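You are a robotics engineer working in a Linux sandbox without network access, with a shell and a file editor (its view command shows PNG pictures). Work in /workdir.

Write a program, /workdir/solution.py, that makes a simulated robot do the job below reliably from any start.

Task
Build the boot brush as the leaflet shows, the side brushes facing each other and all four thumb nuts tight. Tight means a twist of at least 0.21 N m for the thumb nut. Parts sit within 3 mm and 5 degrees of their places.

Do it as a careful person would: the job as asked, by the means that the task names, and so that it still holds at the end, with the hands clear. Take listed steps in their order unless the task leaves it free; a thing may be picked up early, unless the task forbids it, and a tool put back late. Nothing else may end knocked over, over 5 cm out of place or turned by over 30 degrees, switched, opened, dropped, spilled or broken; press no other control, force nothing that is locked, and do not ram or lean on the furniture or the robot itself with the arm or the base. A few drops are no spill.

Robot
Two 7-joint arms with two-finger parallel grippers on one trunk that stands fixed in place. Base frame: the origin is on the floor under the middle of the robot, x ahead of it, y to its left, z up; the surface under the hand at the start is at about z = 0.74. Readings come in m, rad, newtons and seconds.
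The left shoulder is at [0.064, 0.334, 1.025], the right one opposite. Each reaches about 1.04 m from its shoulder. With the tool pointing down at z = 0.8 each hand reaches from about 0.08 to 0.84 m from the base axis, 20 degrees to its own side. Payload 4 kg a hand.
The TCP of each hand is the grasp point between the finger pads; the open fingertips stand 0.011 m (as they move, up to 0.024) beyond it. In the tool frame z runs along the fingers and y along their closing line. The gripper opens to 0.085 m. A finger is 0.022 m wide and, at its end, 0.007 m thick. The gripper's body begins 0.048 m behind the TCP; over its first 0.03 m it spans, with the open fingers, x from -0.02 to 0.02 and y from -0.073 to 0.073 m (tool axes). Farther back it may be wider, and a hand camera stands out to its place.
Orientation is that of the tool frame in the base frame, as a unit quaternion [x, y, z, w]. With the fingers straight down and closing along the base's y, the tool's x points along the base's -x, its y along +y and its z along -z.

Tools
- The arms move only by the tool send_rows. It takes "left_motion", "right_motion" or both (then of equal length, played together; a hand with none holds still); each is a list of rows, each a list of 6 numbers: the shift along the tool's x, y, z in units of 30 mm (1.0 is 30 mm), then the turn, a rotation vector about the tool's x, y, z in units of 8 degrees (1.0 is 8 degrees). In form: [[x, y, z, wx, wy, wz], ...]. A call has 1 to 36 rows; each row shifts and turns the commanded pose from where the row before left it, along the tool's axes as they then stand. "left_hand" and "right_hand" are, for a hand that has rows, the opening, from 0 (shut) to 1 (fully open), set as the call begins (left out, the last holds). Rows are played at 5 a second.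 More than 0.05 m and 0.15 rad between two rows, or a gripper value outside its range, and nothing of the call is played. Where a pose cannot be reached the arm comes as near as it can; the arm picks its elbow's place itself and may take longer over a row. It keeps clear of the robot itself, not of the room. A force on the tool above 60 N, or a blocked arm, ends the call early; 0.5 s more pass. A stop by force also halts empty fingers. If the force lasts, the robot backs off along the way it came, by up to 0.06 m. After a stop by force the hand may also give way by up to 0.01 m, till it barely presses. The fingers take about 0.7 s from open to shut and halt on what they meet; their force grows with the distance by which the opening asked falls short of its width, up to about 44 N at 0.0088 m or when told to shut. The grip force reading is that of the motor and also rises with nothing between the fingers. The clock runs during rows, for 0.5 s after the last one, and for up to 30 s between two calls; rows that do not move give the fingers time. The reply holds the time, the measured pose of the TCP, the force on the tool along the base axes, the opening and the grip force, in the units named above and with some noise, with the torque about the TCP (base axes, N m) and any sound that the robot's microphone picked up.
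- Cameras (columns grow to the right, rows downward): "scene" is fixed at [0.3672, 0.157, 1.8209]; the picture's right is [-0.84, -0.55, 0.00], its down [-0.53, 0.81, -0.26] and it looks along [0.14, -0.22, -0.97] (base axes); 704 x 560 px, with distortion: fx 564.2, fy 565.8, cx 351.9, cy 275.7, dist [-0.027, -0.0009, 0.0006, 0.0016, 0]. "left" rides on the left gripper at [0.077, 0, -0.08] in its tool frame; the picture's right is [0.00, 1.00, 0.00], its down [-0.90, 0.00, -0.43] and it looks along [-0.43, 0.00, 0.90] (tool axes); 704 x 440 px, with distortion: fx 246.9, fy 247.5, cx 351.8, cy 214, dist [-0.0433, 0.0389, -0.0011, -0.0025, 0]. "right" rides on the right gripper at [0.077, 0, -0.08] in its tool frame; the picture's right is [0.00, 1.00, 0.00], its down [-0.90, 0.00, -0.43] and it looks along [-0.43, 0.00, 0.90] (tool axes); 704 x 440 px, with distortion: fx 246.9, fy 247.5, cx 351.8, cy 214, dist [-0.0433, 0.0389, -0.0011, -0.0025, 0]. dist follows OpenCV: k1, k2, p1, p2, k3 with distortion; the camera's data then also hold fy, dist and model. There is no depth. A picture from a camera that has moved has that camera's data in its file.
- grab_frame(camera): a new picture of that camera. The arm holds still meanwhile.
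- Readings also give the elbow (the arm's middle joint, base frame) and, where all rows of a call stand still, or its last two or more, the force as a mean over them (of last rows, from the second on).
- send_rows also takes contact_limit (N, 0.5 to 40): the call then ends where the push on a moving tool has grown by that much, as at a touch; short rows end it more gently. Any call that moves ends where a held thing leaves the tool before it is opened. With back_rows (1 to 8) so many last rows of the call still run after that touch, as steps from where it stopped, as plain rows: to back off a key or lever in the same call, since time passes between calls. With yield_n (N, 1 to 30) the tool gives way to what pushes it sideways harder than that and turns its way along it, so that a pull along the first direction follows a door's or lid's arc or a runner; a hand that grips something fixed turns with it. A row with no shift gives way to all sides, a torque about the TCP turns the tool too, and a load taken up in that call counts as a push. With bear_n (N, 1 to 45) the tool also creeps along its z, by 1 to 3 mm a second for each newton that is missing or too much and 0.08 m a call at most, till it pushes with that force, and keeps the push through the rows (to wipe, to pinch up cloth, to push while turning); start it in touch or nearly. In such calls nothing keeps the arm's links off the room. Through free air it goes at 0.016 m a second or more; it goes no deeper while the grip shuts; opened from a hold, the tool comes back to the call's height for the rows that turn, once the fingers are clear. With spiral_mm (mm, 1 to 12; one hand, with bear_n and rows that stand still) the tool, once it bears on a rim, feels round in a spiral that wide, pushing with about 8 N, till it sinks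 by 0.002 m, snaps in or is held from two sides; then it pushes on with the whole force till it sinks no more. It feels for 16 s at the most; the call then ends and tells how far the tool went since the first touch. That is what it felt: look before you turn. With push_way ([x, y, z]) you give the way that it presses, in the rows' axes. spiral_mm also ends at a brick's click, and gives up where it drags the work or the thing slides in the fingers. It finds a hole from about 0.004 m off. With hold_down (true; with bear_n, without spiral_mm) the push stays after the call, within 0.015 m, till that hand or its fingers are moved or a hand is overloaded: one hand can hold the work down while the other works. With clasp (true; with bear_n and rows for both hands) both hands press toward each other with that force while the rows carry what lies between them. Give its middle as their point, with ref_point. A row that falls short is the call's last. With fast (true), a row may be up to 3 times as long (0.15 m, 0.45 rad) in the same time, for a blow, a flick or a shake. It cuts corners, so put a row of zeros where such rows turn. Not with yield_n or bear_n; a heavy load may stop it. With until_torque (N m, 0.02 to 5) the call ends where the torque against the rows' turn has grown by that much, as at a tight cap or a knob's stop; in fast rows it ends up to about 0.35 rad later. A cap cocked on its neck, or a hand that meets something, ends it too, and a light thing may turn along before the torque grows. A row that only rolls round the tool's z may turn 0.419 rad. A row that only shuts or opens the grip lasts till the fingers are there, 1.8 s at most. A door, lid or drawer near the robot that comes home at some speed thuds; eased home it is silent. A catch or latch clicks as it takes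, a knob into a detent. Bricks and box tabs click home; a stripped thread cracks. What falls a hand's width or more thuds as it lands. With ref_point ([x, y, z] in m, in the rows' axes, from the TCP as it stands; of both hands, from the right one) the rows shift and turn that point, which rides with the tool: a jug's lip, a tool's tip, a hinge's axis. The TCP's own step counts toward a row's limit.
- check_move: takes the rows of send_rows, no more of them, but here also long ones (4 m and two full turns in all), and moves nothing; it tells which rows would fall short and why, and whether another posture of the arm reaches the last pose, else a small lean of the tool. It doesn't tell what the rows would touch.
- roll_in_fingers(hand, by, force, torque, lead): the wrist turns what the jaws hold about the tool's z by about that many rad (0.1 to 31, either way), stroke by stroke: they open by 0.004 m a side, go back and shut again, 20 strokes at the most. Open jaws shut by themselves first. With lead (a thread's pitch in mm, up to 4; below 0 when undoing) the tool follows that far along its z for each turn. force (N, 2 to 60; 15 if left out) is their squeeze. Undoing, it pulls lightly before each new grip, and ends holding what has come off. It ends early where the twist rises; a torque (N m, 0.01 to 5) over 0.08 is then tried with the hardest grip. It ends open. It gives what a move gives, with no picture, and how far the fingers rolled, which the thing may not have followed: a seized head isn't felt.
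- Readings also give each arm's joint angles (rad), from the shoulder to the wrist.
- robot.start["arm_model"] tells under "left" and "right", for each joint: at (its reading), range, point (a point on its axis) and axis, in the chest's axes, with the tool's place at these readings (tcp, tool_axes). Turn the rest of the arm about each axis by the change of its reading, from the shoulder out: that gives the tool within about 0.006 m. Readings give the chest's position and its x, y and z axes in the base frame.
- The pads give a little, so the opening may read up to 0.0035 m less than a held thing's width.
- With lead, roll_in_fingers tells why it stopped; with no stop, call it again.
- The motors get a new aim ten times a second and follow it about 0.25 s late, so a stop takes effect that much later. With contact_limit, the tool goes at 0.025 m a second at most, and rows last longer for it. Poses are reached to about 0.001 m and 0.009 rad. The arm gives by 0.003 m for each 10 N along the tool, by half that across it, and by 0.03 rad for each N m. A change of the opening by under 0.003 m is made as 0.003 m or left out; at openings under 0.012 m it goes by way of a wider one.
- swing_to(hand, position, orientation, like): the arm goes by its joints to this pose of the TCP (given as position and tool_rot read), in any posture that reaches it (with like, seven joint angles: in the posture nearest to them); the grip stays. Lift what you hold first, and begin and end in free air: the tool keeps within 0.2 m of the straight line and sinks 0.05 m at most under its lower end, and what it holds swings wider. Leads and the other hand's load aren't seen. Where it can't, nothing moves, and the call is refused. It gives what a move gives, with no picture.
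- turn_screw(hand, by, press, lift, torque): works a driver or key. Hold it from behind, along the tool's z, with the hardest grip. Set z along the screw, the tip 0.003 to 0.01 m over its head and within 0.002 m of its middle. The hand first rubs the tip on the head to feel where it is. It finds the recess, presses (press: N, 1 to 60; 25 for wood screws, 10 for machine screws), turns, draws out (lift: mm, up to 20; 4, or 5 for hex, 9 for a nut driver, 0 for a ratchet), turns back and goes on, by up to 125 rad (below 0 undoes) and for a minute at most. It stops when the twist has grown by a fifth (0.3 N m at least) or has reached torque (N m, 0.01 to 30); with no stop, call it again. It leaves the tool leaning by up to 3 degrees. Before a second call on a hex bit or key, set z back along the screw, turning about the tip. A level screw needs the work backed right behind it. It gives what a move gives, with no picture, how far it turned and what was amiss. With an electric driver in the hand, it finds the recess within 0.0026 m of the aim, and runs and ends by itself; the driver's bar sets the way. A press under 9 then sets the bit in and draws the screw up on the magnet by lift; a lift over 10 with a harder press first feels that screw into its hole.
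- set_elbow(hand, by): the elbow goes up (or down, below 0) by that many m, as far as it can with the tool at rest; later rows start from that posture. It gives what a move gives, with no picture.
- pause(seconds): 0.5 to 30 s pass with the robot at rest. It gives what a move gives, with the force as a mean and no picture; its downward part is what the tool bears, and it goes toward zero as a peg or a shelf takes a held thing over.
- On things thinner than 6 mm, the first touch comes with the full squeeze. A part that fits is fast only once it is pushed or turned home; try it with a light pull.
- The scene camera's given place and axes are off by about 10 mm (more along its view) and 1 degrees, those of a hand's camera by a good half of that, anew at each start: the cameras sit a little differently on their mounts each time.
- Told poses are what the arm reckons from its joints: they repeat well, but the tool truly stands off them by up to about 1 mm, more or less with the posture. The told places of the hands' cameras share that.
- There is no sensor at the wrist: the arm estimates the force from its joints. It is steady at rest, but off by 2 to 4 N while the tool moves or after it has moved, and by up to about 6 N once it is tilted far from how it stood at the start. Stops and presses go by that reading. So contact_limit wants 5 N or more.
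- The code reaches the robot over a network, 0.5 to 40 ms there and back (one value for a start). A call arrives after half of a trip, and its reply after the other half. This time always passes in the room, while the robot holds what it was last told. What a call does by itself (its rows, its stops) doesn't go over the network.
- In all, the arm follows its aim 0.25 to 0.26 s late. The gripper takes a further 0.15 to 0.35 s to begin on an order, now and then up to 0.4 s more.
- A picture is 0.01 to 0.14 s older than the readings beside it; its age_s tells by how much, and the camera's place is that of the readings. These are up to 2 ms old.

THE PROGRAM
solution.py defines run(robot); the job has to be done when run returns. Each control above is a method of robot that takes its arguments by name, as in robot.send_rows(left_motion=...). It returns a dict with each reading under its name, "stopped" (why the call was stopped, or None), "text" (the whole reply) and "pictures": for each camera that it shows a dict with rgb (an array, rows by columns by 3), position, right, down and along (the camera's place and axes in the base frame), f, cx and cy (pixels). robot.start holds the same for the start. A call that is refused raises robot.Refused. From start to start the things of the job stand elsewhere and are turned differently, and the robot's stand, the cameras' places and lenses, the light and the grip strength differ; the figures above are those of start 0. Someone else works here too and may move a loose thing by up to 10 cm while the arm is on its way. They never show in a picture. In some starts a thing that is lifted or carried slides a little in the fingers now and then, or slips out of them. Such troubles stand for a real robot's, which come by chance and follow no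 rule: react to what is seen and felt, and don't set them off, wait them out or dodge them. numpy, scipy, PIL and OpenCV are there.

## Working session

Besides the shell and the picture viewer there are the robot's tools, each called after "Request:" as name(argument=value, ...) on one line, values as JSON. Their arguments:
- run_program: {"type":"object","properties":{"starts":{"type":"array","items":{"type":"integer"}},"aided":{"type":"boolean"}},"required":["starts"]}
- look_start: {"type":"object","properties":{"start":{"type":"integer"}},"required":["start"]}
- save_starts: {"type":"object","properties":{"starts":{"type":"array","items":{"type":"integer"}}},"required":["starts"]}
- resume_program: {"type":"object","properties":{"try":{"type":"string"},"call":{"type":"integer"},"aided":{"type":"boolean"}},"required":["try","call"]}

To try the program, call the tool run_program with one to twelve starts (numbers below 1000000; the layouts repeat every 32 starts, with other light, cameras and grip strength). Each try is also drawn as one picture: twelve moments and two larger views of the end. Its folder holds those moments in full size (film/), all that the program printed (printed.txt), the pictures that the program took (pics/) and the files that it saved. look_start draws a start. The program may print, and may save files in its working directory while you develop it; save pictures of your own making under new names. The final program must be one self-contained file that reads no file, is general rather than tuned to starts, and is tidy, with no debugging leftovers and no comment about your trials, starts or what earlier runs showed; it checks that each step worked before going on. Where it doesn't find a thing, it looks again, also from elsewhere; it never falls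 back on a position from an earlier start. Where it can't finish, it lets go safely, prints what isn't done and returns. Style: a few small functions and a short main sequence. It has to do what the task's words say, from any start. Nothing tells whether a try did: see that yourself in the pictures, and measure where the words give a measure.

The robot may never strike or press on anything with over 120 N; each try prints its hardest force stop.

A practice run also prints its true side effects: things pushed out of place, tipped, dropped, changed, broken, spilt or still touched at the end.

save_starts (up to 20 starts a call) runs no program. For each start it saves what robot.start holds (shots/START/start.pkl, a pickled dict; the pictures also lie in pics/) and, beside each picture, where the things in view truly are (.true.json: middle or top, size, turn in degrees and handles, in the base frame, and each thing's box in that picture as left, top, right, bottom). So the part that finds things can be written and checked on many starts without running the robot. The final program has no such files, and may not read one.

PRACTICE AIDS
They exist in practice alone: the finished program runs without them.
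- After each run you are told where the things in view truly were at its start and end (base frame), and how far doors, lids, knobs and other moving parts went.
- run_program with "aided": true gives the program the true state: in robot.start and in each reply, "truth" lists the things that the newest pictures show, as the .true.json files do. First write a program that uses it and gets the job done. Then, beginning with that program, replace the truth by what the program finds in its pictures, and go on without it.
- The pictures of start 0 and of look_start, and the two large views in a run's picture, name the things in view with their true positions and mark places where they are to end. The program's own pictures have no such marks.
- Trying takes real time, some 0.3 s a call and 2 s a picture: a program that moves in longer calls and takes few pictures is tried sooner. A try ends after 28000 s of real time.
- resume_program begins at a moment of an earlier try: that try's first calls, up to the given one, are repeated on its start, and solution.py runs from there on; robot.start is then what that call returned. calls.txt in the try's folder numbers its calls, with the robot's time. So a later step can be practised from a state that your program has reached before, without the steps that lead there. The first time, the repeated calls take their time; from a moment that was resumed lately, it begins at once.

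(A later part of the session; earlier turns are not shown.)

```bash
cd /workdir; cat dev/src/70_job.py
```

```text
# ---------------------------------------------------------------- bringing the base within reach

PIN_OPENING = 24 * MM
OVERSHOOT = 4 * MM


def seats_in_reach(hands, base):
    """Whether a hand that points straight down gets to every seat that needs it so."""
    for kind, seat in SEATS:
        grips, costs = upright_grips(kind)
        tools = kind.alike(pose((4 * MM, 0, 0)) @ base @ seat)[None] @ grips[costs == 0][:, None]
        if kind in (SOLE, BAR, NUT) and not any((hand.reaches(tools) & hand.reaches(raised(tools, (kind.entry + 11) * MM))).any()
                                                for hand in hands):
            return False
    return True


def shift_for_base(bench):
    """A small shift that brings all seats within reach, over table that is as free as can be."""
    taken = widened(heights_of(bench.loose), 6 * MM) > TABLE + MM
    plate = apply(bench.base.pose, BASE.solids[0].corners)

    def cost(shift):
        swept = np.zeros(GRID, np.uint8)
        swept[cells(np.r_[plate, plate + shift + OVERSHOOT * unit(shift)])] = 1
        return norm(shift) + MM * (taken & (outline_of(swept) > 0)).sum()

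    shifts = np.array(list(product(np.arange(-0.15, 0, 0.005), np.arange(-0.1, 0.101, 0.01), [0])))
    for shift in sorted(shifts, key=cost):
        if seats_in_reach(bench.hands, pose(shift) @ bench.base.pose):
            return shift + OVERSHOOT * unit(shift)
    raise Setback("the base cannot be brought within reach")


def pin_grip(bench, shift):
    """A hand and its pose round a pin that leads the base's middle along the shift, with the fingers closing that way."""
    base, room = bench.base, Room(bench.heights())
    pins = apply(base.pose, [(x * MM, y * MM, (PLATE + 3) * MM + fingertip(6 * MM)) for x, y in PINS])
    leads = unit((pins - base.middle)[:, :2]) @ unit(shift[:2])
    tools = np.array([tool_at(pin, np.arctan2(shift[1], shift[0]) + turn) for pin in pins for turn in (np.pi / 2, -np.pi / 2)])
    costs = room.tightness(tools, hand_points(PIN_OPENING)) - 3 * np.repeat(leads, 2)
    costs = np.array([np.where(hand.reaches(tools) & hand.reaches(pose(shift) @ tools), costs + hand.strain(tools), np.inf)
                      for hand in bench.hands])
    if costs.min() == np.inf:
        raise Setback("no pin of the base is within reach")
    side, best = np.unravel_index(costs.argmin(), costs.shape)
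    return bench.hands[side], tools[best]


def pull(hand, shift):
    """Slides what the hand grips along the table. The arm gives under the load, so it is led on till it is there, then eased."""
    goal, led, step = hand.pose[:3, 3] + shift, hand.pose[:3, 3], 5 * MM * unit(shift)
    while (goal - hand.pose[:3, 3]) @ step > 0 and norm(led - hand.pose[:3, 3]) < 40 * MM:
        hand.move(pose(step) @ hand.pose, stride=3 * MM)
        led = led + step
    hand.move(pose(hand.pose[:3, 3] - led) @ hand.pose, stride=6 * MM)


def draw_base_near(bench):
    """Slides the base nearer by one of its pins if a seat is out of reach. Tells whether all are within reach now."""
    before = bench.base.pose
    if seats_in_reach(bench.hands, before):
        return True
    shift = shift_for_base(bench)
    hand, tool = pin_grip(bench, shift)
    bench.call(hand)
    hand.travel(hand.aloft(tool), PIN_OPENING)
    if not bench.place_base(hand.look()) or not is_near(before, bench.base.pose, 5 * MM, 3 * DEG):
        raise Setback("the base is not where it was")
    if hand.move(tool, contact_limit=10):
        raise Setback("the fingers did not get down round the base's pin")
    hand.grip(0)
    pull(hand, shift)
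    bench.base.pose = pose((*(hand.pose - tool)[:2, 3], 0)) @ bench.base.pose
    hand.grip(PIN_OPENING)
    hand.rise()
    bench.seek_base()
    return False


# ---------------------------------------------------------------- taking parts and putting them down

def seen_at(view, part, spread, others):
    """The part's pose as the picture shows it, or None if it is not about where it should be."""
    frame, edges = fit_edges([view], part.kind, part.pose, spread, pose(part.middle), others)
    if edges > 0.45:
        return frame if part.kind.coincides(frame, part.pose, 4 * MM, 6 * DEG) else None
    colour = likeness(view, view.without(others), part.kind, part.pose)[0]
    return part.pose if part.kind is SOLE and colour > 0.55 else None       # from straight above, its bristles hide its edges


def confirm(bench, view, part):
    """Makes sure that a loose part is where it is thought to be."""
    bench.observe(view)
    if part in bench.loose:
        frame = seen_at(view, part, ON_TABLE / 5, bench.things(but=part))
        if frame is None:
            bench.strays.append(bench.lift_out(part))
        else:
            part.pose = frame
    if part not in bench.loose:
        raise Setback(f"the {part.kind.name} is not where it should be")


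def choose_plan(bench, kind, seat):
    """The best plan for the next move: to right a fallen part, to fit a part, or to stand it where it is handier."""
    def best(parts, goal=None):
        rooms = [Room(bench.heights(but=part)) for part in parts]
        return cheapest(plan_for(hand, part, room, goal) for part, room in zip(parts, rooms) for hand in bench.hands)

    parts = [thing for thing in bench.loose if thing.kind.name == kind.name and thing.upright]
    plan = best([thing for thing in bench.loose if not thing.upright]) or best(parts, bench.base.pose @ seat) or best(parts)
    if not plan:
        raise Setback(f"no {kind.name} is found that a hand can take")
    return plan


def approach(bench, plan):
    """Brings the open hand over the part till a picture shows it right below. Gives the plan for that place."""
    hand, part = plan.hand, plan.part
    bench.call(hand)
    hover, opening = hand.aloft(plan.hover), FULL_OPENING
    for _ in range(5):
        hand.travel(hover, opening)
        confirm(bench, hand.look(), part)
        plan = plan_for(hand, part, Room(bench.heights(but=part)), plan.goal)
        if not plan:
            raise Setback(f"the {part.kind.name} cannot be taken as planned")
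        if is_near(hand.pose, plan.hover, 7 * MM, 20 * DEG) and opening == plan.width + 2 * plan.gap:
            return plan
        hover, opening = plan.hover, plan.width + 2 * plan.gap
        hand.grip(opening)
    raise Setback(f"the {part.kind.name} does not keep still")


def take(bench, plan):
    hand = plan.hand
    hand.move(plan.hover)
    part = bench.lift_out(plan.part)
    if not hand.move(plan.pick, contact_limit=10):
        hand.seize(part.kind, plan.grip, plan.pick, plan.width, plan.gap)
    if not hand.load:
        hand.move(plan.hover)
        bench.strays.append(part)
        raise Setback(f"the fingers missed the {part.kind.name}")


def hand_over(giver, taker, frame, grip):
    """Passes the held part to the other hand, which takes it so that it can stand it upright."""
    kind, given, taken = giver.load.kind, frame @ inv(giver.load.pose), frame @ grip
    giver.travel(given @ BACK)
    taker.travel(taken @ BACK, kind.width + 2 * PICK_GAP)
    try:
        giver.move(given, stride=20 * MM)
        taker.move(taken @ pose((0, 0, -45 * MM)))
        if is_near(giver.pose, given, 3 * MM, 2 * DEG) and not taker.move(taken, contact_limit=10):
            taker.seize(kind, grip, giver.pose @ giver.load.pose @ grip, kind.width, PICK_GAP)
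        if not taker.load:
            raise Setback(f"the other hand missed the {kind.name}")
        giver.release(PICK_GAP)
    finally:
        for hand in sorted((giver, taker), key=lambda hand: hand.load is not None):
            hand.move(hand.pose @ BACK, stride=20 * MM)


def resting_poses(bench, hand, attitude):
    """The poses at free places, with this side of it down, in which the hand can set its part down; the handiest first."""
    kind = hand.load.kind
    centred = pose((*-apply(attitude, kind.middle)[:2], 0)) @ attitude
    frames = np.array([pose((*place, 0), (0, 0, angle)) @ centred
                       for place, angle in product(bench.free_places(kind)[:80], np.arange(12) * np.pi / 6)]).reshape(-1, 4, 4)
    costs = best_tools(hand, (frames @ inv(hand.load.pose))[:, None], hand_points(hand.width + 2 * PLACE_GAP) - (0, 0, 2 * MM),
                       Room(bench.heights()), LIFT)[1] + 0.0005 * np.arange(len(frames))
    return list(frames[costs.argsort()[:(costs < np.inf).sum()]])


def can_stand(hand):
    """Whether the hand's grip lets it stand its part upright."""
    return hand.load.pose[2, 2] < -0.5 and abs(hand.load.pose[1, 2]) < 0.1


def resting_pose(bench, hand):
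    """Where the held part is best set down: upright and so that a hand can fit it from there, else as it hangs."""
    kind, room = hand.load.kind, Room(bench.heights())
    goal = bench.base.pose @ next(seat for number, (wanted, seat) in enumerate(SEATS) if wanted is kind and number not in bench.fitted)
    frames = resting_poses(bench, hand, laid_flat(kind, np.eye(4))) if can_stand(hand) else []
    for frame in frames[:120]:
        if any(plan_upright(other, Thing(kind, frame), room, goal) for other in bench.hands):
            return frame
    frames = frames or resting_poses(bench, hand, laid_flat(kind, DOWN @ hand.load.pose))
    if not frames:
        raise Setback(f"there is no room to set the {kind.name} down")
    return frames[0]


def put_down(bench, hand):
    """Sets the held part down on the table, and makes sure that it stays there."""
    kind, frame = hand.load.kind, resting_pose(bench, hand)
    part, target = Thing(kind, tidied(kind, frame)), frame @ inv(hand.load.pose)
    bench.call(hand)
    hand.travel(raised(target, 30 * MM))
    hand.move(raised(target, -10 * MM), stride=3 * MM, contact_limit=7)
    hand.release()
    hand.move(raised(hand.pose, LIFT), stride=10 * MM)
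    bench.loose.append(part)
    hand.rise()
    confirm(bench, hand.look(), part)


def regrip(bench, hand):
    """Has the other hand take the held part over if this one cannot stand it upright. Gives the hand that holds it then."""
    meeting = None if can_stand(hand) else plan_meeting(hand, bench.other(hand))
    if meeting:
        hand_over(hand, bench.other(hand), *meeting)
    return bench.other(hand) if meeting else hand


# ---------------------------------------------------------------- fitting parts

IN_HAND = np.array([1.5 * MM, 0.5 * MM, 1.5 * MM, 0.3 * DEG, 0.3 * DEG, 0.5 * DEG])
ON_SEAT = np.array([1.5 * MM] * 3 + [2 * DEG] * 3)
ON_POST = np.array([0.5 * MM, 0.5 * MM, 5 * MM, 0, 0, 0])
CLOSE_BY = np.array([(0, 0), (3, 0), (-3, 0), (0, 3), (0, -3)]) * MM
TURNS = [(0.35, 15)] * 4 + [(0.3, 60), (0.25, 60)]      # twist and squeeze; weak fingers slip short of the first twist
PITCH = 1.25


def steadied(view, kind, frame, before):
    """The pose of a small part without a slight shift along the line of sight, which one picture cannot tell."""
    shift, ray = apply(frame, kind.middle) - apply(before, kind.middle), unit(apply(before, kind.middle) - view.camera[:3, 3])
    along = (shift @ ray) * ray
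    return pose(-along) @ frame if norm(along) < 3.5 * MM and norm(shift - along) < 1.3 * MM else frame


def check_load(view):
    """Finds how the part truly sits in the fingers; it may have slid along their faces."""
    kind, before = view.hand.load.kind, view.load[0].pose
    if kind is BAR:
        frame = before @ pose((bar_slide(view, before), 0, 0))
    else:
        slides = [view.tool[:3, :3] @ (x * MM, 0, z * MM) for x, z in product(np.arange(-9, 9.1, 0.6), repeat=2)]
        frame, edges = fit_edges([view], kind, best_shift(view, kind, before, slides), IN_HAND, view.tool, reaches=(2, 1.5))
        if edges == 0:      # none of them is in sight
            return
        if edges < 0.4:
            raise Setback(f"the {kind.name} does not sit in the fingers as it should")
    view.hand.load.pose = inv(view.tool) @ (frame if kind.period else steadied(view, kind, frame, before))


def refit_base(bench, view, number):
    """The base's pose as this picture shows it, near this seat above all."""
    parts, others = [part for other, part in bench.fitted.items() if other != number], bench.loose + view.load
    pivot = pose((bench.base.pose @ SEATS[number][1])[:3, 3])
    base, edges = fit_nearby(view, assembly(parts), bench.base.pose, CLOSE_BY, pivot, others)
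    if edges < 0.5:
        raise Setback("the base is not where it was")
    bench.base.pose = levelled(base, TABLE)
    return fit_edges([view], BASE, base, BASE_FINE, pivot, carried(base, parts) + others, (2.5, 1.5))[0]


def aim(bench, hand, number, seat):
    """Fits the held part and the base to one picture. Gives the tool's pose that has the part on its seat."""
    view = hand.look()
    check_load(view)
    return refit_base(bench, view, number) @ seat @ inv(hand.load.pose)


def press_home(hand, target):
    """Lowers the held part onto its pins, posts or slots. Tells whether they took it; if not, it is drawn back."""
    kind = hand.load.kind
    above = raised(target, (kind.entry + 8) * MM)
    hand.settle(above)
    hand.move(raised(target, -10 * MM), stride=3 * MM, contact_limit=8 if kind is NUT else 16)
    return hand.pose[2, 3] - target[2, 3] < kind.slack * MM or bool(hand.move(above, stride=3 * MM, contact_limit=10))


def insert(bench, hand, number, goal):
    """Puts the held part on its seat, trying a little to either side if it lands on top, and makes sure that it stays there."""
    kind, seat = SEATS[number]
    seat = min(kind.alike(seat), key=lambda frame: norm(turn_of(inv(bench.base.pose @ frame) @ goal)))
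    hand.travel(hand.aloft(raised(bench.base.pose @ seat @ inv(hand.load.pose), (kind.entry + 28) * MM)))
    target = aim(bench, hand, number, seat)
    for aside in (0,) if kind is BAR else (0, -1.5 * MM, 1.5 * MM, -3.5 * MM, 3.5 * MM):
        hand.travel(raised(target, (kind.entry + 28) * MM))
        target = aim(bench, hand, number, seat)
        if press_home(hand, pose(aside * unit(target[:3, 0] * (1, 1, 0))) @ target):
            break
    else:
        raise Setback(f"the {kind.name} does not go home")
    part = Thing(kind, target @ hand.load.pose)
    hand.release()
    hand.rise()
    if seen_at(hand.look(), part, ON_SEAT, bench.things()) is None:
        bench.strays.append(part)
        raise Setback(f"the {kind.name} is not seen on its seat")
    bench.fitted[number] = Thing(kind, seat)


def nut_height(bench, hand, number):
    """Looks at a nut on its post. Gives its pose as this hand sees it, and how far it has yet to go down."""
    view, nut, seat = hand.look(), bench.fitted[number], SEATS[number][1]
    base = refit_base(bench, view, number)
    others = carried(base, [part for part in bench.fitted.values() if part is not nut])
    frame, edges = max((fit_edges([view], NUT, raised(base @ seat, -share * THREAD * MM), ON_POST, others=others, reaches=(3, 1.5))
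                        for share in (0, 0.5, 1)), key=lambda fit: fit[1])
    if edges < 0.45:
        bench.strays.append(Thing(NUT, base @ bench.fitted.pop(number).pose))
        raise Setback("a thumb nut is not seen on its post")
    nut.pose = raised(seat, (inv(base @ seat) @ frame)[2, 3])
    return frame[:3, 3], nut.pose[2, 3] - seat[2, 3] + THREAD * MM


def nut_grip(bench, number):
    """The nearest hand that reaches a nut on its post, and its pose round the nut."""
    nut, (grips, costs) = bench.base.pose @ bench.fitted[number].pose, upright_grips(NUT)
    for hand in sorted(bench.hands, key=lambda hand: norm(hand.pose[:3, 3] - nut[:3, 3])):
        (frame,), (cost,) = plan_seat(hand, NUT, grips[[costs.argmin()]], Room(heights_of([bench.base])), nut)
        if cost < np.inf:
            return hand, frame @ grips[costs.argmin()]
    raise Setback("a thumb nut is out of reach")


def tighten(bench, number):
    """Turns a nut down its post till the twist has risen. Tells whether it has, with the nut down on the side brush."""
    place, (hand, tool) = (bench.base.pose @ bench.fitted[number].pose)[:3, 3], nut_grip(bench, number)
    bench.call(hand)
    hand.travel(raised(tool, 33 * MM), NUT.width + 2 * PLACE_GAP)
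    tool = pose(nut_height(bench, hand, number)[0] - place) @ tool
    if hand.move(tool, contact_limit=10):
        raise Setback("the fingers did not get down round the thumb nut")
    for twist, squeeze in TURNS:
        hand.reading = hand.robot.roll_in_fingers(hand=hand.side, by=31, force=squeeze, torque=twist, lead=PITCH)
        if hand.reading["stopped"]:
            break
    risen = "twist" in (hand.reading["stopped"] or "")
    hand.move(raised(hand.pose, 36 * MM))
    return nut_height(bench, hand, number)[1] < 2.5 * MM and risen


def deliver(bench, hand, number):
    """Sets a part down to be taken afresh. The mud bar may topple there, so it goes straight to its seat if the grip allows."""
    kind, seat = SEATS[number]
    if kind is BAR and hand.load.kind is BAR and can_stand(hand):
        (goal,), (cost,) = plan_seat(hand, BAR, inv(hand.load.pose)[None], Room(bench.heights()), bench.base.pose @ seat)
        if cost < np.inf:
            bench.call(hand)
            return insert(bench, hand, number, goal)
    put_down(bench, hand)


def fit_part(bench, number):
    """Makes the next move toward having a part fast on this seat. Tells whether it is."""
    kind, seat = SEATS[number]
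    if number in bench.fitted:
        return kind is not NUT or tighten(bench, number)
    plan = approach(bench, choose_plan(bench, kind, seat))
    take(bench, plan)
    if plan.goal is None:
        deliver(bench, regrip(bench, plan.hand), number)
    else:
        insert(bench, plan.hand, number, plan.goal)
    return False


# ---------------------------------------------------------------- the job

TRIES = 14


def free_hands(bench):
    """Lifts the hands clear and sets down whatever they hold."""
    for hand in bench.hands:
        if hand.pose[2, 3] < 1:
            hand.rise()
        if hand.load:
            put_down(bench, hand)


def recover(bench):
    """Frees the hands after a setback and looks for whatever is no longer accounted for."""
    free_hands(bench)
    bench.strays += [hand.lost for hand in bench.hands if hand.lost]
    for hand in bench.hands:
        hand.lost = None
    if bench.table.any():
        bench.seek_base()
        bench.search()


def persist(bench, step, *arguments):
    """Repeats a step till it tells that it is done; after a setback, things are first put in order."""
    in_order = True
    for _ in range(TRIES):
        try:
            if not in_order:
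                recover(bench)
            in_order = True
            if step(bench, *arguments):
                return True
        except Exception as setback:    # a refused call or a fit that breaks down is a setback, too
            print(f"Setback: {setback}.")
            in_order = False
    return False


def withdraw(bench):
    """Lets go safely and takes both hands aside."""
    free_hands(bench)
    for hand in bench.hands:
        hand.park()
    return True


def run(robot):
    bench = Bench(robot)
    undone = list(range(len(SEATS)))
    if persist(bench, Bench.survey) and persist(bench, draw_base_near):
        while undone and persist(bench, fit_part, undone[0]):
            undone.pop(0)
    persist(bench, withdraw)
    print(f"Not fitted or not tight: {', '.join(SEATS[number][0].name for number in undone)}." if undone else "The boot brush is built.")
```

```bash
cd /workdir; cat dev/src/50_plan.py
```

```text
# ---------------------------------------------------------------- planning

LEANS = np.array([-55, -45, -35, -25, -15, 0, 15, 25, 35, 45, 55]) * DEG
SLEWS = np.array([0, -8, 8, -16, 16]) * DEG
SKEWS = np.array([-12, 12, -24, 24]) * DEG
LIFT = 50 * MM
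BACK = pose((0, 0, -100 * MM))


class Room:
    """The room that a hand has among the obstacles, which are given as a map of heights."""

    def __init__(self, heights):
        self.maps = [widened(heights, margin * MM) for margin in (2, 6, 12)]

    def tightness(self, tools, points):
        """For each tool pose: 0 with ample room, more the closer the points come to something, infinite if they touch."""
        if len(tools) > 200:
            return np.concatenate([self.tightness(half, points) for half in np.array_split(tools, 2)])
        placed = points @ tools[:, :3, :3].transpose(0, 2, 1) + tools[:, None, :3, 3]
        index = cells(placed)
        touch, close, near = ((placed[..., 2] < heights[index] + 1.5 * MM).any(1) for heights in self.maps)
        return np.where(touch, np.inf, 0.5 * close + 0.15 * near)


@lru_cache
def upright_grips(kind):
    """The tool's poses, in a part's frame, in which the hand may take it as it stands and fit it, and what each costs."""
    own = widened(heights_of([Thing(kind, pose((0.5, 0, TABLE)))]), 0)
    grips, costs = [], []
    for offset, lean, flip in product(kind.grip_offsets, LEANS, (0, np.pi)):
        height = kind.tip_height * MM + 7 * MM * np.cos(lean) + 11 * MM * abs(np.sin(lean))
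        grip = tool_at((offset * MM, np.mean(kind.sides) * MM, height), flip, (0, lean, 0))
        grip = grip @ pose((0, 0, 7 * MM - fingertip(kind.width)))
        points = apply(pose((0.5, 0, TABLE)) @ grip, hand_points(kind.width + 2 * PICK_GAP))
        if (points[:, 2] > own[cells(points)] + MM).all():
            grips.append(grip)
            costs.append(lean ** 2 + 0.3 * abs(lean) + 0.01 * abs(offset))
    return np.array(grips), np.array(costs)


def pads_on(axis, low, high):
    """Poses of the tool's axes, with their origin 7 mm short of the fingertips, all over a piece that is squeezed along this axis."""
    across, middle = 3 - axis, (low + high) / 2
    for angle, station in product(np.arange(32) * np.pi / 16, np.linspace(low[0] - 3 * MM, high[0] + 3 * MM, 7)):
        frame = pose(turn=((axis - 1) * np.pi / 2, 0, 0)) @ pose(turn=(0, angle, 0))
        flush = (high - middle)[across] - abs(frame[across, [0, 2]]) @ (11 * MM, 7 * MM)
        for aside in [0] + [side * (flush - inset * MM) for side, inset in product((-1, 1), (-4, 0, 3, 9))]:
            yield pose((station, *middle[1:]) + aside * np.eye(3)[across]) @ frame


@lru_cache
def rough_grips(kind, bite):
    """All fair grips on one piece of a part: the tool's poses, their costs, which of them can stand it upright, and the width."""
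    axis, (low, high) = bite[0], np.transpose(bite[1:]) * MM
    width = high[axis] - low[axis]
    face = lattice(*(np.where(np.arange(3) == axis, (low + high) / 2, end) for end in (low, high)), 2 * MM)
    ample = np.prod(np.minimum(np.delete(21 * MM / (high - low), axis), 1))
    grips, costs = [], []
    for pad in pads_on(axis, low, high):
        x, _, z = apply(inv(pad), face).T
        overlap = np.mean((abs(x) < 11 * MM) & (-23 * MM < z) & (z < 5 * MM)) / ample
        x, _, z = apply(inv(pad), kind.skin).T
        if overlap > 0.45 and (z > np.where(abs(x) < 24 * MM, -30 * MM, -50 * MM)).all():
            grips += [pad @ spin(flip) @ pose((0, 0, 7 * MM - fingertip(width))) for flip in (0, np.pi)]
            costs += [2 * max(1 - overlap, 0) + 8 * norm(kind.middle - pad[:3, 3])] * 2
    grips = np.array(grips)
    lowest = (grips[:, 2, :3] @ hand_points(width).T).min(1) + grips[:, 2, 3]
    standing = (axis == 1) & (leaning(grips) < 57 * DEG) & (lowest > kind.corners[:, 2].min() + 2.5 * MM)
    return grips, costs + np.where(standing, leaning(grips) ** 2, 3.5), standing, width


def partner_grips(kind, grip, width):
    """The grips by which the other hand may take a part over from this grip and stand it upright, the best first."""
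    def clear(others, points):
        placed = (points @ (inv(grip) @ others)[:, :3, :3].transpose(0, 2, 1) + (inv(grip) @ others)[:, None, :3, 3]).reshape(-1, 3)
        return np.all([solid.gaps(placed).reshape(len(others), -1).min(1) > 3.5 * MM for solid in solids], axis=0)

    solids = fingers(width) + fingers(width + 2 * PICK_GAP) + HAND_BODY
    grips, costs, standing, _ = rough_grips(kind, kind.bites[0])
    steep = standing & (leaning(grips) < 25 * DEG)
    others = np.array([spin(turn) @ other for other in grips[steep][costs[steep].argsort()]
                       for turn in ([0] if kind.period else [0, np.pi / 2])])
    others = others[clear(others, np.concatenate([solid.corners for solid in fingers(kind.width)]))]
    points = np.r_[hand_points(kind.width), hand_points(kind.width + 2 * PICK_GAP)]
    return (other for other in others[:60] if clear(other[None], points)[0])


def best_tools(hand, tools, points, room, rise, extra=0):
    """From each row of tool poses: the one that suits this hand best, and what it costs."""
    turning = 3 - (tools[..., :3, :3] * hand.pose[:3, :3]).sum((-1, -2))
    costs = np.where(hand.reaches(tools) & hand.reaches(raised(tools, rise)), hand.strain(tools) + extra + 0.02 * turning, np.inf)
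    costs[costs < np.inf] += room.tightness(tools[costs < np.inf], points)
    return tools[np.arange(len(tools)), costs.argmin(1)], costs.min(1)


@dataclass
class Plan:
    hand: Hand
    part: Thing
    grip: np.ndarray            # the tool in the part's frame
    pick: np.ndarray            # the tool as it takes the part
    width: float
    gap: float                  # between each open finger and the part
    cost: float
    goal: np.ndarray = None     # the part on its seat; None if it is only to be stood on the table

    @property
    def hover(self):
        """The tool before it goes down round the part, which it does along the pads' faces."""
        closing = self.pick[:3, 1]
        return pose(LIFT * unit((0, 0, 1) - closing[2] * closing)) @ self.pick


def cheapest(plans):
    return min((plan for plan in plans if plan and plan.cost < np.inf), key=lambda plan: plan.cost, default=None)


def plan_seat(hand, kind, grips, room, goal):
    """For each grip: that one of the poses like the goal to which this hand brings the part best, and what it costs."""
    tools, costs = best_tools(hand, kind.alike(goal)[None] @ grips[:, None], hand_points(kind.width + 2 * PLACE_GAP), room,
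                              (kind.entry + 11) * MM)
    return tools @ inv(grips), np.where(leaning(grips) < kind.most_lean * DEG, costs, np.inf)


def plan_upright(hand, part, room, goal):
    """The best way for this hand to take an upright part, and fit it if there is a goal."""
    kind, (grips, costs) = part.kind, upright_grips(part.kind)
    slews = SLEWS[abs(SLEWS) <= kind.most_slew * DEG]
    tips = grips @ pose((0, 0, fingertip(kind.width) - 7 * MM))
    slewed = np.array([[nudged(grip, (0, 0, 0, 0, 0, slew), pose(tip[:3, 3])) for slew in slews] for tip, grip in zip(tips, grips)])
    frames = kind.alike(part.pose)
    picks, taking = best_tools(hand, (frames[None, :, None] @ slewed[:, None]).reshape(len(grips), -1, 4, 4),
                               hand_points(kind.width + 2 * PICK_GAP), room, LIFT, np.tile(6 * abs(slews), len(frames)))
    goals, placing = ([None] * len(grips), 0) if goal is None else plan_seat(hand, kind, grips, room, goal)
    return cheapest(Plan(hand, part, grip, pick, kind.width, PICK_GAP, cost, goal)
                    for grip, pick, cost, goal in zip(grips, picks, costs + taking + placing, goals))


def plan_rough(hand, part, rooms, gaps=(PICK_GAP, PLACE_GAP)):
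    """The best way for this hand to take a part, however it lies, at best so that it or the other hand can stand it upright."""
    kind, options = part.kind, []
    ways_up = [part.pose, kind.turned_over(part.pose)] if kind.reversible else [part.pose]
    for bite, gap in product(kind.bites, gaps):
        grips, costs, standing, width = rough_grips(kind, bite)
        tools = np.concatenate([kind.alike(frame)[:12:2] if bite[0] == 1 else [frame] for frame in ways_up])[None] @ grips[:, None]
        lean, tilt = leaning(tools), abs(tools[..., 2, 1])
        extra = np.where((lean < 58 * DEG) & (tilt < 0.75), 1 + lean ** 2 + 3 * tilt + 1.5 * (gap < PICK_GAP), np.inf)
        points = np.r_[hand_points(width + 2 * gap), hand_points(width) - (0, 0, 2 * MM)]
        picks, taking = best_tools(hand, tools, points[points[:, 2] > -130 * MM], rooms[0], LIFT, extra)
        options += [(Plan(hand, part, grip, pick, width, gap, cost), stands)
                    for grip, pick, cost, stands in zip(grips, picks, costs + taking, standing) if cost < np.inf]
    options.sort(key=lambda option: option[0].cost)
    options = [(plan, stands) for plan, stands in options[:30] + options[30::1 + len(options) // 30]
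               if all(room.tightness(np.array([plan.pick, plan.hover]), hand_points(plan.width + 2 * plan.gap)).max() < np.inf
                      for room in rooms)]
    for plan, stands in options:
        if stands or next(partner_grips(kind, plan.grip, plan.width), None) is not None:
            return plan
    return cheapest(replace(plan, cost=plan.cost + 2) for plan, _ in options)


def plan_askew(hand, part, room):
    """The best way to take a part that cannot be taken squarely: with wide open fingers, which turn or roll it as they close."""
    rooms, plans = (room, Room(heights_of([part]))), []
    for skew, axis in product(SKEWS, (np.array([0, 0, 1]), part.pose[:3, 0])):
        turned = Thing(part.kind, nudged(part.pose, np.r_[0, 0, 0, skew * axis], pose(part.middle)))
        if plan := plan_rough(hand, turned, rooms, [WIDE_GAP]):
            plans.append(replace(plan, part=part, cost=plan.cost + 4 + 8 * abs(skew)))
    return cheapest(plans)


def plan_for(hand, part, room, goal=None):
    """The best way for this hand to take the part to the goal, or, without one, to stand it on the table; None if there is none."""
    plan = plan_upright(hand, part, room, goal) if part.upright else None
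    return plan if plan or goal is not None else plan_rough(hand, part, [room]) or plan_askew(hand, part, room)


def plan_meeting(giver, taker):
    """The held part's pose in the air and the taker's grip on it, such that each hand comes from its own side; or None."""
    kind, grip, options = giver.load.kind, inv(giver.load.pose), []
    for rank, other in enumerate(islice(partner_grips(kind, grip, giver.width), 30)):
        across = Rotation.align_vectors([(0, -giver.sign, 0)], [unit(grip[:3, 2] - other[:3, 2])])[0].as_rotvec()
        frames = np.array([pose((x, 0, 0.92), (0, angle, 0)) @ pose(turn=across) @ pose(-kind.middle)
                           for x, angle in product((0.5, 0.6), np.arange(24) * np.pi / 12)])
        costs = 0.02 * rank
        for hand, tools in ((giver, frames @ grip), (taker, frames @ other)):
            costs = costs + np.where(hand.reaches(tools) & hand.reaches(tools @ BACK), hand.strain(tools) + tools[:, 2, 2], np.inf)
        options.append((costs.min(), frames[costs.argmin()], other))
    cost, frame, other = min(options, key=lambda option: option[0], default=(np.inf, None, None))
    return (raised(frame, max(giver.headroom(frame @ grip), taker.headroom(frame @ other))), other) if cost < np.inf else None
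```

```bash
cd /workdir; cat dev/src/40_arm.py dev/src/60_bench.py
```

```text
# ---------------------------------------------------------------- arms

UPPER_ARM, FOREARM, WRIST_TO_TCP = 0.4208, 0.3144, 0.3095
REACH = 0.727
FULL_OPENING = 0.085
CARRY_LEVEL = TABLE + 116 * MM
WIDE_GAP, PICK_GAP, PLACE_GAP = 14 * MM, 8 * MM, 4 * MM
STILL = [0.0] * 6


def leaning(tools):
    """How far tools stand off the downward direction."""
    return np.arccos(np.clip(-tools[..., 2, 2], -1, 1))


def lean_of(tool):
    """The rotation vector that leans a tool from straight down to how it stands."""
    return unit(np.cross((0, 0, -1), tool[:3, 2])) * leaning(tool)


def yaw_of(tool):
    return heading(pose(turn=-lean_of(tool)) @ tool @ DOWN)


def tool_at(position, yaw, lean=(0, 0, 0)):
    return pose(position, lean) @ spin(yaw) @ DOWN


class Hand:
    """One arm with its gripper and its camera."""

    def __init__(self, robot, side):
        self.robot, self.side, self.reading = robot, side, robot.start
        self.sign = 1 if side == "left" else -1
        point = robot.start["arm_model"][side]["point"]
        self.shoulder = np.add(robot.start["chest position"], (*point[0][:2], point[1][2]))
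        self.mount = CAMERA
        self.load = None                                # the part that it holds, with its pose in the tool's frame
        self.lost = None                                # the part that it let slip, where it was held last
        self.skyline = np.full(GRID, CARRY_LEVEL)       # the heights at which it passes over everything

    def read(self, name):
        return np.array(self.reading[f"{self.side}_{name}"])

    @property
    def pose(self):
        return pose(self.read("position"), Rotation.from_quat(self.read("tool_rot")).as_rotvec())

    @property
    def width(self):
        return float(self.read("width"))

    def posture(self, tools):
        """For tool poses, with the elbow up: the wrist's distance from the shoulder, its bend and its roll."""
        along, across = tools[..., :3, 2], tools[..., :3, 0]
        wrist = tools[..., :3, 3] - WRIST_TO_TCP * along - self.shoulder
        distance, outward = norm(wrist, axis=-1, keepdims=True), unit(wrist)
        upward = unit((0, 0, 1) - outward * outward[..., 2:])
        cosine = np.clip((distance ** 2 + FOREARM ** 2 - UPPER_ARM ** 2) / (2 * distance * FOREARM), -1, 1)
        forearm = outward * cosine - upward * np.sqrt(1 - cosine ** 2)
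        roll = np.arctan2((forearm * np.cross(along, across)).sum(-1), (forearm * across).sum(-1))
        return distance[..., 0], np.arccos(np.clip((forearm * along).sum(-1), -1, 1)), -self.sign * roll

    def reaches(self, tools):
        """Which of these tool poses the arm takes with room left in its joints."""
        distance, bend, roll = self.posture(tools)
        ahead = tools[..., 0, 3] - WRIST_TO_TCP * tools[..., 0, 2]
        return ((0.32 < distance) & (distance < REACH) & (ahead > 0.27) & (0.4 < bend) & (bend < 1.85)
                & (-2.4 < roll) & (roll < 2.9) & (self.sign * tools[..., 1, 3] > -0.3))

    def strain(self, tools):
        """A small cost for tool poses near the ends of the arm's reach and of the wrist's roll."""
        distance, _, roll = self.posture(tools)
        return 8 * np.maximum(distance - 0.69, 0) + 0.02 * (roll - 0.3) ** 2

    def within_reach(self, tool):
        """The tool pose, drawn in toward the shoulder on its level if it is too far."""
        wrist = tool[:3, 3] - WRIST_TO_TCP * tool[:3, 2] - self.shoulder
        excess = norm(wrist[:2]) - np.sqrt(max(REACH ** 2 - wrist[2] ** 2, 0.01))
        return pose((*(-max(excess, 0) * unit(wrist[:2])), 0)) @ tool

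    def rolled(self, tool, roll):
        """The tool pose, turned about its own z to this angle of the last joint."""
        return tool @ spin(self.sign * (roll - self.posture(tool)[2]))

    def send(self, rows, width=None, **options):
        """Plays the rows and tells why they were stopped, if they were."""
        if width is not None:
            options[f"{self.side}_hand"] = float(np.clip(width / FULL_OPENING, 0, 1))
        for first in range(0, len(rows), 36):
            self.reading = self.robot.send_rows(**{f"{self.side}_motion": rows[first:first + 36]}, **options)
            if self.reading["stopped"]:
                break
        stopped = self.reading["stopped"]
        if self.load and stopped:
            self.reading = self.robot.pause(seconds=0.8)
        if self.load and self.width < 2 * MM:
            self.lost, self.load = carried(self.pose, [self.load])[0], None
            raise Setback(f"the {self.lost.kind.name} slipped out of the fingers")
        return stopped

    def rows(self, waypoints, stride=40 * MM):
        """Rows that lead in straight lines from where the tool is through the waypoints."""
        rows, here = [], self.pose
        for target in waypoints:
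            shift, turn = target[:3, 3] - here[:3, 3], turn_of(inv(here) @ target)
            count = int(max(1, np.ceil(norm(shift) / stride), np.ceil(norm(turn) / 0.14)))
            for _ in range(count):
                local = here[:3, :3].T @ shift / count
                rows.append([*map(float, local / (30 * MM)), *map(float, turn / count / (8 * DEG))])
                here = here @ pose(local, turn / count)
        return rows

    def move(self, *waypoints, stride=40 * MM, width=None, **options):
        return self.send(self.rows(waypoints, stride) + [STILL], width, **options)

    def grip(self, width):
        self.send([STILL] * 5, width)

    def headroom(self, tool):
        """How far the tool has to rise from this pose for the hand and its load to pass over everything."""
        points = hand_points(self.width if self.load else 0)
        if self.load:
            points = np.r_[points, apply(self.load.pose, self.load.kind.corners)]
        points = apply(tool, points)
        return max((self.skyline[cells(points)] - points[:, 2]).max(), 0)

    def aloft(self, tool):
        return self.within_reach(raised(tool, self.headroom(tool)))

    def route(self, target):
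        """Waypoints to the target: up, across with the wrist rolling the way that it can, and down."""
        ends = [self.aloft(self.pose), self.aloft(target)]
        wrists = [tool[:3, 3] - WRIST_TO_TCP * tool[:3, 2] for tool in ends]
        bearings = [np.arctan2(*(wrist - self.shoulder)[1::-1]) for wrist in wrists]
        expected = bearings[1] - bearings[0] - self.sign * (self.posture(ends[1])[2] - self.read("joint angles")[6])
        turn = expected + wrap(yaw_of(ends[1]) - yaw_of(ends[0]) - expected)
        leans = [lean_of(tool) for tool in ends]
        count = int(1 + max(norm(ends[1][:3, 3] - ends[0][:3, 3]) / (36 * MM), (abs(turn) + norm(leans[1] - leans[0])) / 0.135))
        across = []
        for share in np.arange(1, count) / count:
            tool = tool_at((0, 0, 0), yaw_of(ends[0]) + share * turn, leans[0] + share * (leans[1] - leans[0]))
            tool[:3, 3] = wrists[0] + share * (wrists[1] - wrists[0]) + WRIST_TO_TCP * tool[:3, 2]
            tool[2, 3] = ends[0][2, 3] + share * (ends[1][2, 3] - ends[0][2, 3])
            across.append(self.aloft(tool))
        return [ends[0], *across, ends[1], target]

    def travel(self, target, width=None):
        """Goes to the target through free air."""
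        for _ in range(2):
            beside = is_near(raised(self.pose, target[2, 3] - self.pose[2, 3]), target, 8 * MM, 5 * DEG)
            stopped = self.move(*([target] if beside else self.route(target)), stride=(25 if self.load else 40) * MM, width=width)
            if stopped:
                raise Setback(f"the {self.side} arm was stopped on its way: {stopped}")
            if is_near(self.pose, target, 4 * MM, 2 * DEG):
                return
        raise Setback(f"the {self.side} arm fell short of its goal")

    def settle(self, target):
        """Goes to a target close by, and again while it stands beside it, as the joints do not follow the smallest steps."""
        for _ in range(4):
            self.move(target)
            if norm(self.pose[:2, 3] - target[:2, 3]) < 0.5 * MM:
                break

    def rise(self):
        self.move(self.aloft(raised(self.pose, 20 * MM)))

    def park(self):
        """Goes aside, and into the posture with the elbow up that all plans reckon with."""
        berth = self.rolled(tool_at((0.48, self.sign * 0.53, 1.05), 0), 0.3)
        if not is_near(self.pose, berth, 30 * MM, np.pi):
            self.move(*self.route(berth))
        joints = self.read("joint angles")
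        if joints[1] < 0.1 or abs(joints[2]) > 1.5 or not is_near(self.pose, berth, 30 * MM, np.pi):
            self.reading = self.robot.swing_to(hand=self.side, position=berth[:3, 3].tolist(),
                                               orientation=Rotation.from_matrix(berth[:3, :3]).as_quat().tolist(),
                                               like=[self.sign * 0.45, 0.45, 0, 1.4, 0, 1.3, 0.3])

    def seize(self, kind, grip, tool, width, gap):
        """Shuts the fingers on the part that has this grip at this tool pose, or opens them again if it is not there."""
        self.grip(0)
        if abs(self.width - width) < 2.5 * MM:
            self.load = Thing(kind, pose((inv(self.pose) @ tool)[:3, 3] * (1, 0, 1)) @ inv(grip))
        else:
            self.grip(max(width, self.width) + 2 * gap)

    def release(self, gap=PLACE_GAP):
        self.load = None
        self.grip(self.width + 2 * gap)

    def look(self):
        return View(self, self.robot.grab_frame(camera=self.side)["pictures"][self.side])


# ---------------------------------------------------------------- the bench

LOOKOUTS = [(0.5, 0.3, 0), (0.7, 0.3, 25), (0.45, 0.05, 0), (0.62, 0.05, 25), (0.42, 0.55, 0), (0.65, 0.55, 25)]


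class Bench:
    """The two hands, and what is known of the things on the table."""

    def __init__(self, robot):
        self.hands = [Hand(robot, "left"), Hand(robot, "right")]
        self.base = None
        self.fitted = {}                        # by the numbers of their seats: the parts, with their poses in the base's frame
        self.loose = []
        self.strays = []                        # parts that have to be found again, where they were known last
        self.table = np.zeros(GRID, bool)
        self.foreign = heights_of([])           # of what is no part of the job

    def things(self, but=None):
        return [self.base] + carried(self.base.pose, self.fitted.values()) + [thing for thing in self.loose if thing is not but]

    def heights(self, but=None):
        return np.maximum(self.foreign, heights_of(self.things(but)))

    def missing(self):
        """The kinds of which not all are accounted for, the most striking first."""
        known = [thing.kind for thing in self.things() + self.strays + [hand.load for hand in self.hands] if thing]
        return [kind for kind in (SIDE, SOLE, BLOCK if BAR in known else RACK, NUT, SPACER) if known.count(kind) < kind.count]

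    def lift_out(self, part):
        """Takes a loose part off the list, and gives it; of the mud bar, its block stays."""
        self.loose.remove(part)
        if part.kind is not RACK:
            return part
        self.loose.append(Thing(BLOCK, part.pose))
        return Thing(BAR, part.pose)

    def other(self, hand):
        return self.hands[hand is self.hands[0]]

    def call(self, hand):
        """Makes room for this hand."""
        if self.base:
            hand.skyline = self.other(hand).skyline = widened(np.maximum(self.heights() + 8 * MM, CARRY_LEVEL), 40 * MM)
        self.other(hand).park()

    def views_from(self, lookouts):
        for hand in self.hands:
            self.call(hand)
            for x, y, lean in lookouts:
                hand.travel(tool_at((x, hand.sign * y, 1.03), np.pi, (0, -lean * DEG, 0)), FULL_OPENING)
                yield hand.look()

    def views_round(self, place, height, rolls=(2.5, 1, -0.5, -2)):
        """Pictures of a place from all sides, by the hand that is nearer."""
        hand = min(self.hands, key=lambda hand: norm(hand.shoulder[:2] - place[:2]))
        self.call(hand)
        above = hand.within_reach(tool_at((max(place[0], 0.42), place[1], TABLE + height), 0))
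        for roll in rolls:
            hand.travel(hand.aloft(hand.rolled(above, roll) @ pose((30 * MM, 0, 0))), FULL_OPENING)
            yield hand.look()

    def survey(self):
        """Finds the base, calibrates both cameras on it and then finds everything else."""
        views, self.loose = [], []
        self.hands[0].park()
        for lookouts in (LOOKOUTS[:2], LOOKOUTS[2:4], LOOKOUTS[4:]):
            views += self.views_from(lookouts)
            if any(map(self.place_base, views)):
                break
        else:
            raise Setback("the base is nowhere to be seen")
        for hand in self.hands[::-1]:
            views += self.calibrate(hand)
        for kind, view in product(self.missing(), views):
            self.discover(view, kind)
        self.map_table(views)
        self.search()
        return True

    def place_base(self, view):
        """Finds the base in this picture: near where it was, else anywhere. Tells whether it is there."""
        shape, frame, edges = assembly(self.fitted.values()), None, 0
        if self.base:
            frame, edges = fit_nearby(view, shape, self.base.pose, product((0, -6 * MM, 6 * MM), repeat=2), None, self.loose)
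        if edges < 0.65:
            frame = find_base(view, shape, [self.base.middle] if self.base else [])
        if frame is not None:
            self.base = Thing(BASE, levelled(frame, TABLE))
        return frame is not None

    def seek_base(self):
        if not any(map(self.place_base, chain(self.views_round(self.base.middle, 0.2), self.views_from(LOOKOUTS)))):
            raise Setback("the base is nowhere to be seen")

    def calibrate(self, hand):
        """Finds where the camera truly sits on the hand, from pictures of the base with the wrist rolled round."""
        self.call(hand)
        above = hand.within_reach(tool_at((*self.base.middle[:2], TABLE + 0.17), 0))
        aside = hand.within_reach(pose((-0.03, hand.sign * 0.12, 0.03)) @ above)
        views = []
        for tool, roll in [(aside, 2.5), (above, 2.5), (above, 1), (above, -0.5), (above, -2), (aside, -2)]:
            hand.travel(hand.rolled(tool, roll))
            views.append(hand.look())
        found = [(view, frame) for view, frame in zip(views, map(find_base, views)) if frame is not None]
        mount, frame, miss = fit_mount(*zip(*found)) if len(found) > 3 else (None, None, np.inf)
        if miss > 0.5:
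            raise Setback(f"the {hand.side} camera could not be calibrated")
        hand.mount, self.base.pose = mount, frame
        return views

    def map_table(self, views):
        """Marks the table, and what hides it from all sides and is no part of the job."""
        places = np.c_[np.indices(GRID).reshape(2, -1).T * CELL + GRID_CORNER, np.full(np.prod(GRID), TABLE)]
        bare = opened(np.any([cv2.remap(view.without(), view.project(places).reshape(*GRID, 2).astype(np.float32), None,
                                        cv2.INTER_NEAREST) == BLUE for view in views], axis=0), 10 * MM)
        known = widened(heights_of(self.things()), 15 * MM) > TABLE + MM
        self.table = ~opened(~bare & ~known, 40 * MM)
        self.foreign = foreign_heights(opened((outline_of(bare) > 0) & ~bare & ~known, 25 * MM))

    def discover(self, view, kind):
        """Adds the upright things of this kind that the picture shows and that are not known yet."""
        for _ in range(kind.count):
            others = self.things() + view.load
            middles = blobs(view, view.without(others), kind, TABLE + kind.middle[2]) if kind in self.missing() else []
            sightings = (sight(view, kind, middle, all_headings(kind), others) for middle in middles
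                         if norm(middle - view.camera[:2, 3]) < 0.4)
            found = next((sighting for sighting in sightings if sighting.sure), None)
            if not found:
                return
            self.loose.append(Thing(kind, found.pose))
            self.foreign[widened(heights_of(self.loose[-1:]), 30 * MM) > TABLE + MM] = TABLE

    def observe(self, view):
        """Brings the things that stand on the table up to date with a picture."""
        for thing in [thing for thing in self.loose if thing.upright and thing.kind is not BAR]:
            others = self.things(but=thing) + view.load
            colour, seen, ground = likeness(view, view.without(others), thing.kind, thing.pose)
            if seen > 0.5 and norm(thing.middle[:2] - view.camera[:2, 3]) < 0.3:
                sighting = sight(view, thing.kind, thing.middle, [heading(thing.pose)], others, [thing.pose])
                if sighting.sure:
                    thing.pose = sighting.pose
                elif colour < 0.1:
                    self.loose.remove(thing)
        for kind in self.missing():
            self.discover(view, kind)

    def traces(self, views):
        screen = widened(np.maximum(self.foreign, TABLE + 2 * MM * ~self.table), 10 * MM)
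        return [Trace(view, self.things(), screen) for view in views]

    def track_down(self, stray, place):
        """Looks round this place for a part that may lie anyhow, even on a seat. Tells whether it is found."""
        kind, views = stray.kind, list(self.views_round(place, 0.15 + 0.25 * stray.kind.size[0]))
        seats = {number: self.base.pose @ seat for number, (wanted, seat) in enumerate(SEATS)
                 if wanted is kind and number not in self.fitted and all(earlier in self.fitted for earlier in range(number)
                                                                         if SEATS[earlier][0] is not kind)}
        racks = [thing.pose for thing in self.loose if kind is BAR and thing.kind is BLOCK]
        frame = locate(self.traces(views), kind, [stray.pose, *seats.values(), *racks], self.things())
        if frame is None:
            return False
        self.strays.remove(stray)
        for number, seat in seats.items():
            if kind.coincides(frame, seat, 2.5 * MM, 4 * DEG):
                self.fitted[number] = Thing(*SEATS[number])
                return True
        self.loose.append(Thing(kind, frame))
        return True

    def search(self):
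        """Looks from one place after another till everything is accounted for."""
        for stray in list(self.strays):
            self.track_down(stray, stray.middle)
        views = []
        for lookouts in (LOOKOUTS[:2], LOOKOUTS[2:4], LOOKOUTS[4:]):
            unseen = self.views_from(lookouts)
            while (self.missing() or self.strays) and (view := next(unseen, None)):
                self.observe(view)
                views.append(view)
        self.strays += [Thing(kind, np.eye(4)) for kind in self.missing() if kind not in (RACK, BLOCK)]
        for stray in list(self.strays):
            any(self.track_down(stray, place) for place in islice(likely_places(self.traces(views), stray.kind), 2))

    def free_places(self, kind):
        """Places on the table where a part has room all round, those near both shoulders first."""
        free = self.table & (self.heights() < TABLE + MM)
        room = cv2.distanceTransform(free.astype(np.uint8), cv2.DIST_L2, 5) * CELL - norm(kind.size[:2]) / 2
        places = np.array(list(product(np.arange(0.36, 0.8, 0.02), np.arange(-0.6, 0.61, 0.02))))
        room = room[cells(places)]
        costs = norm(places - (0.4, 0), axis=1) - 4 * np.minimum(room, 40 * MM)
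        return [places[k] for k in np.argsort(costs) if room[k] > 10 * MM]
```

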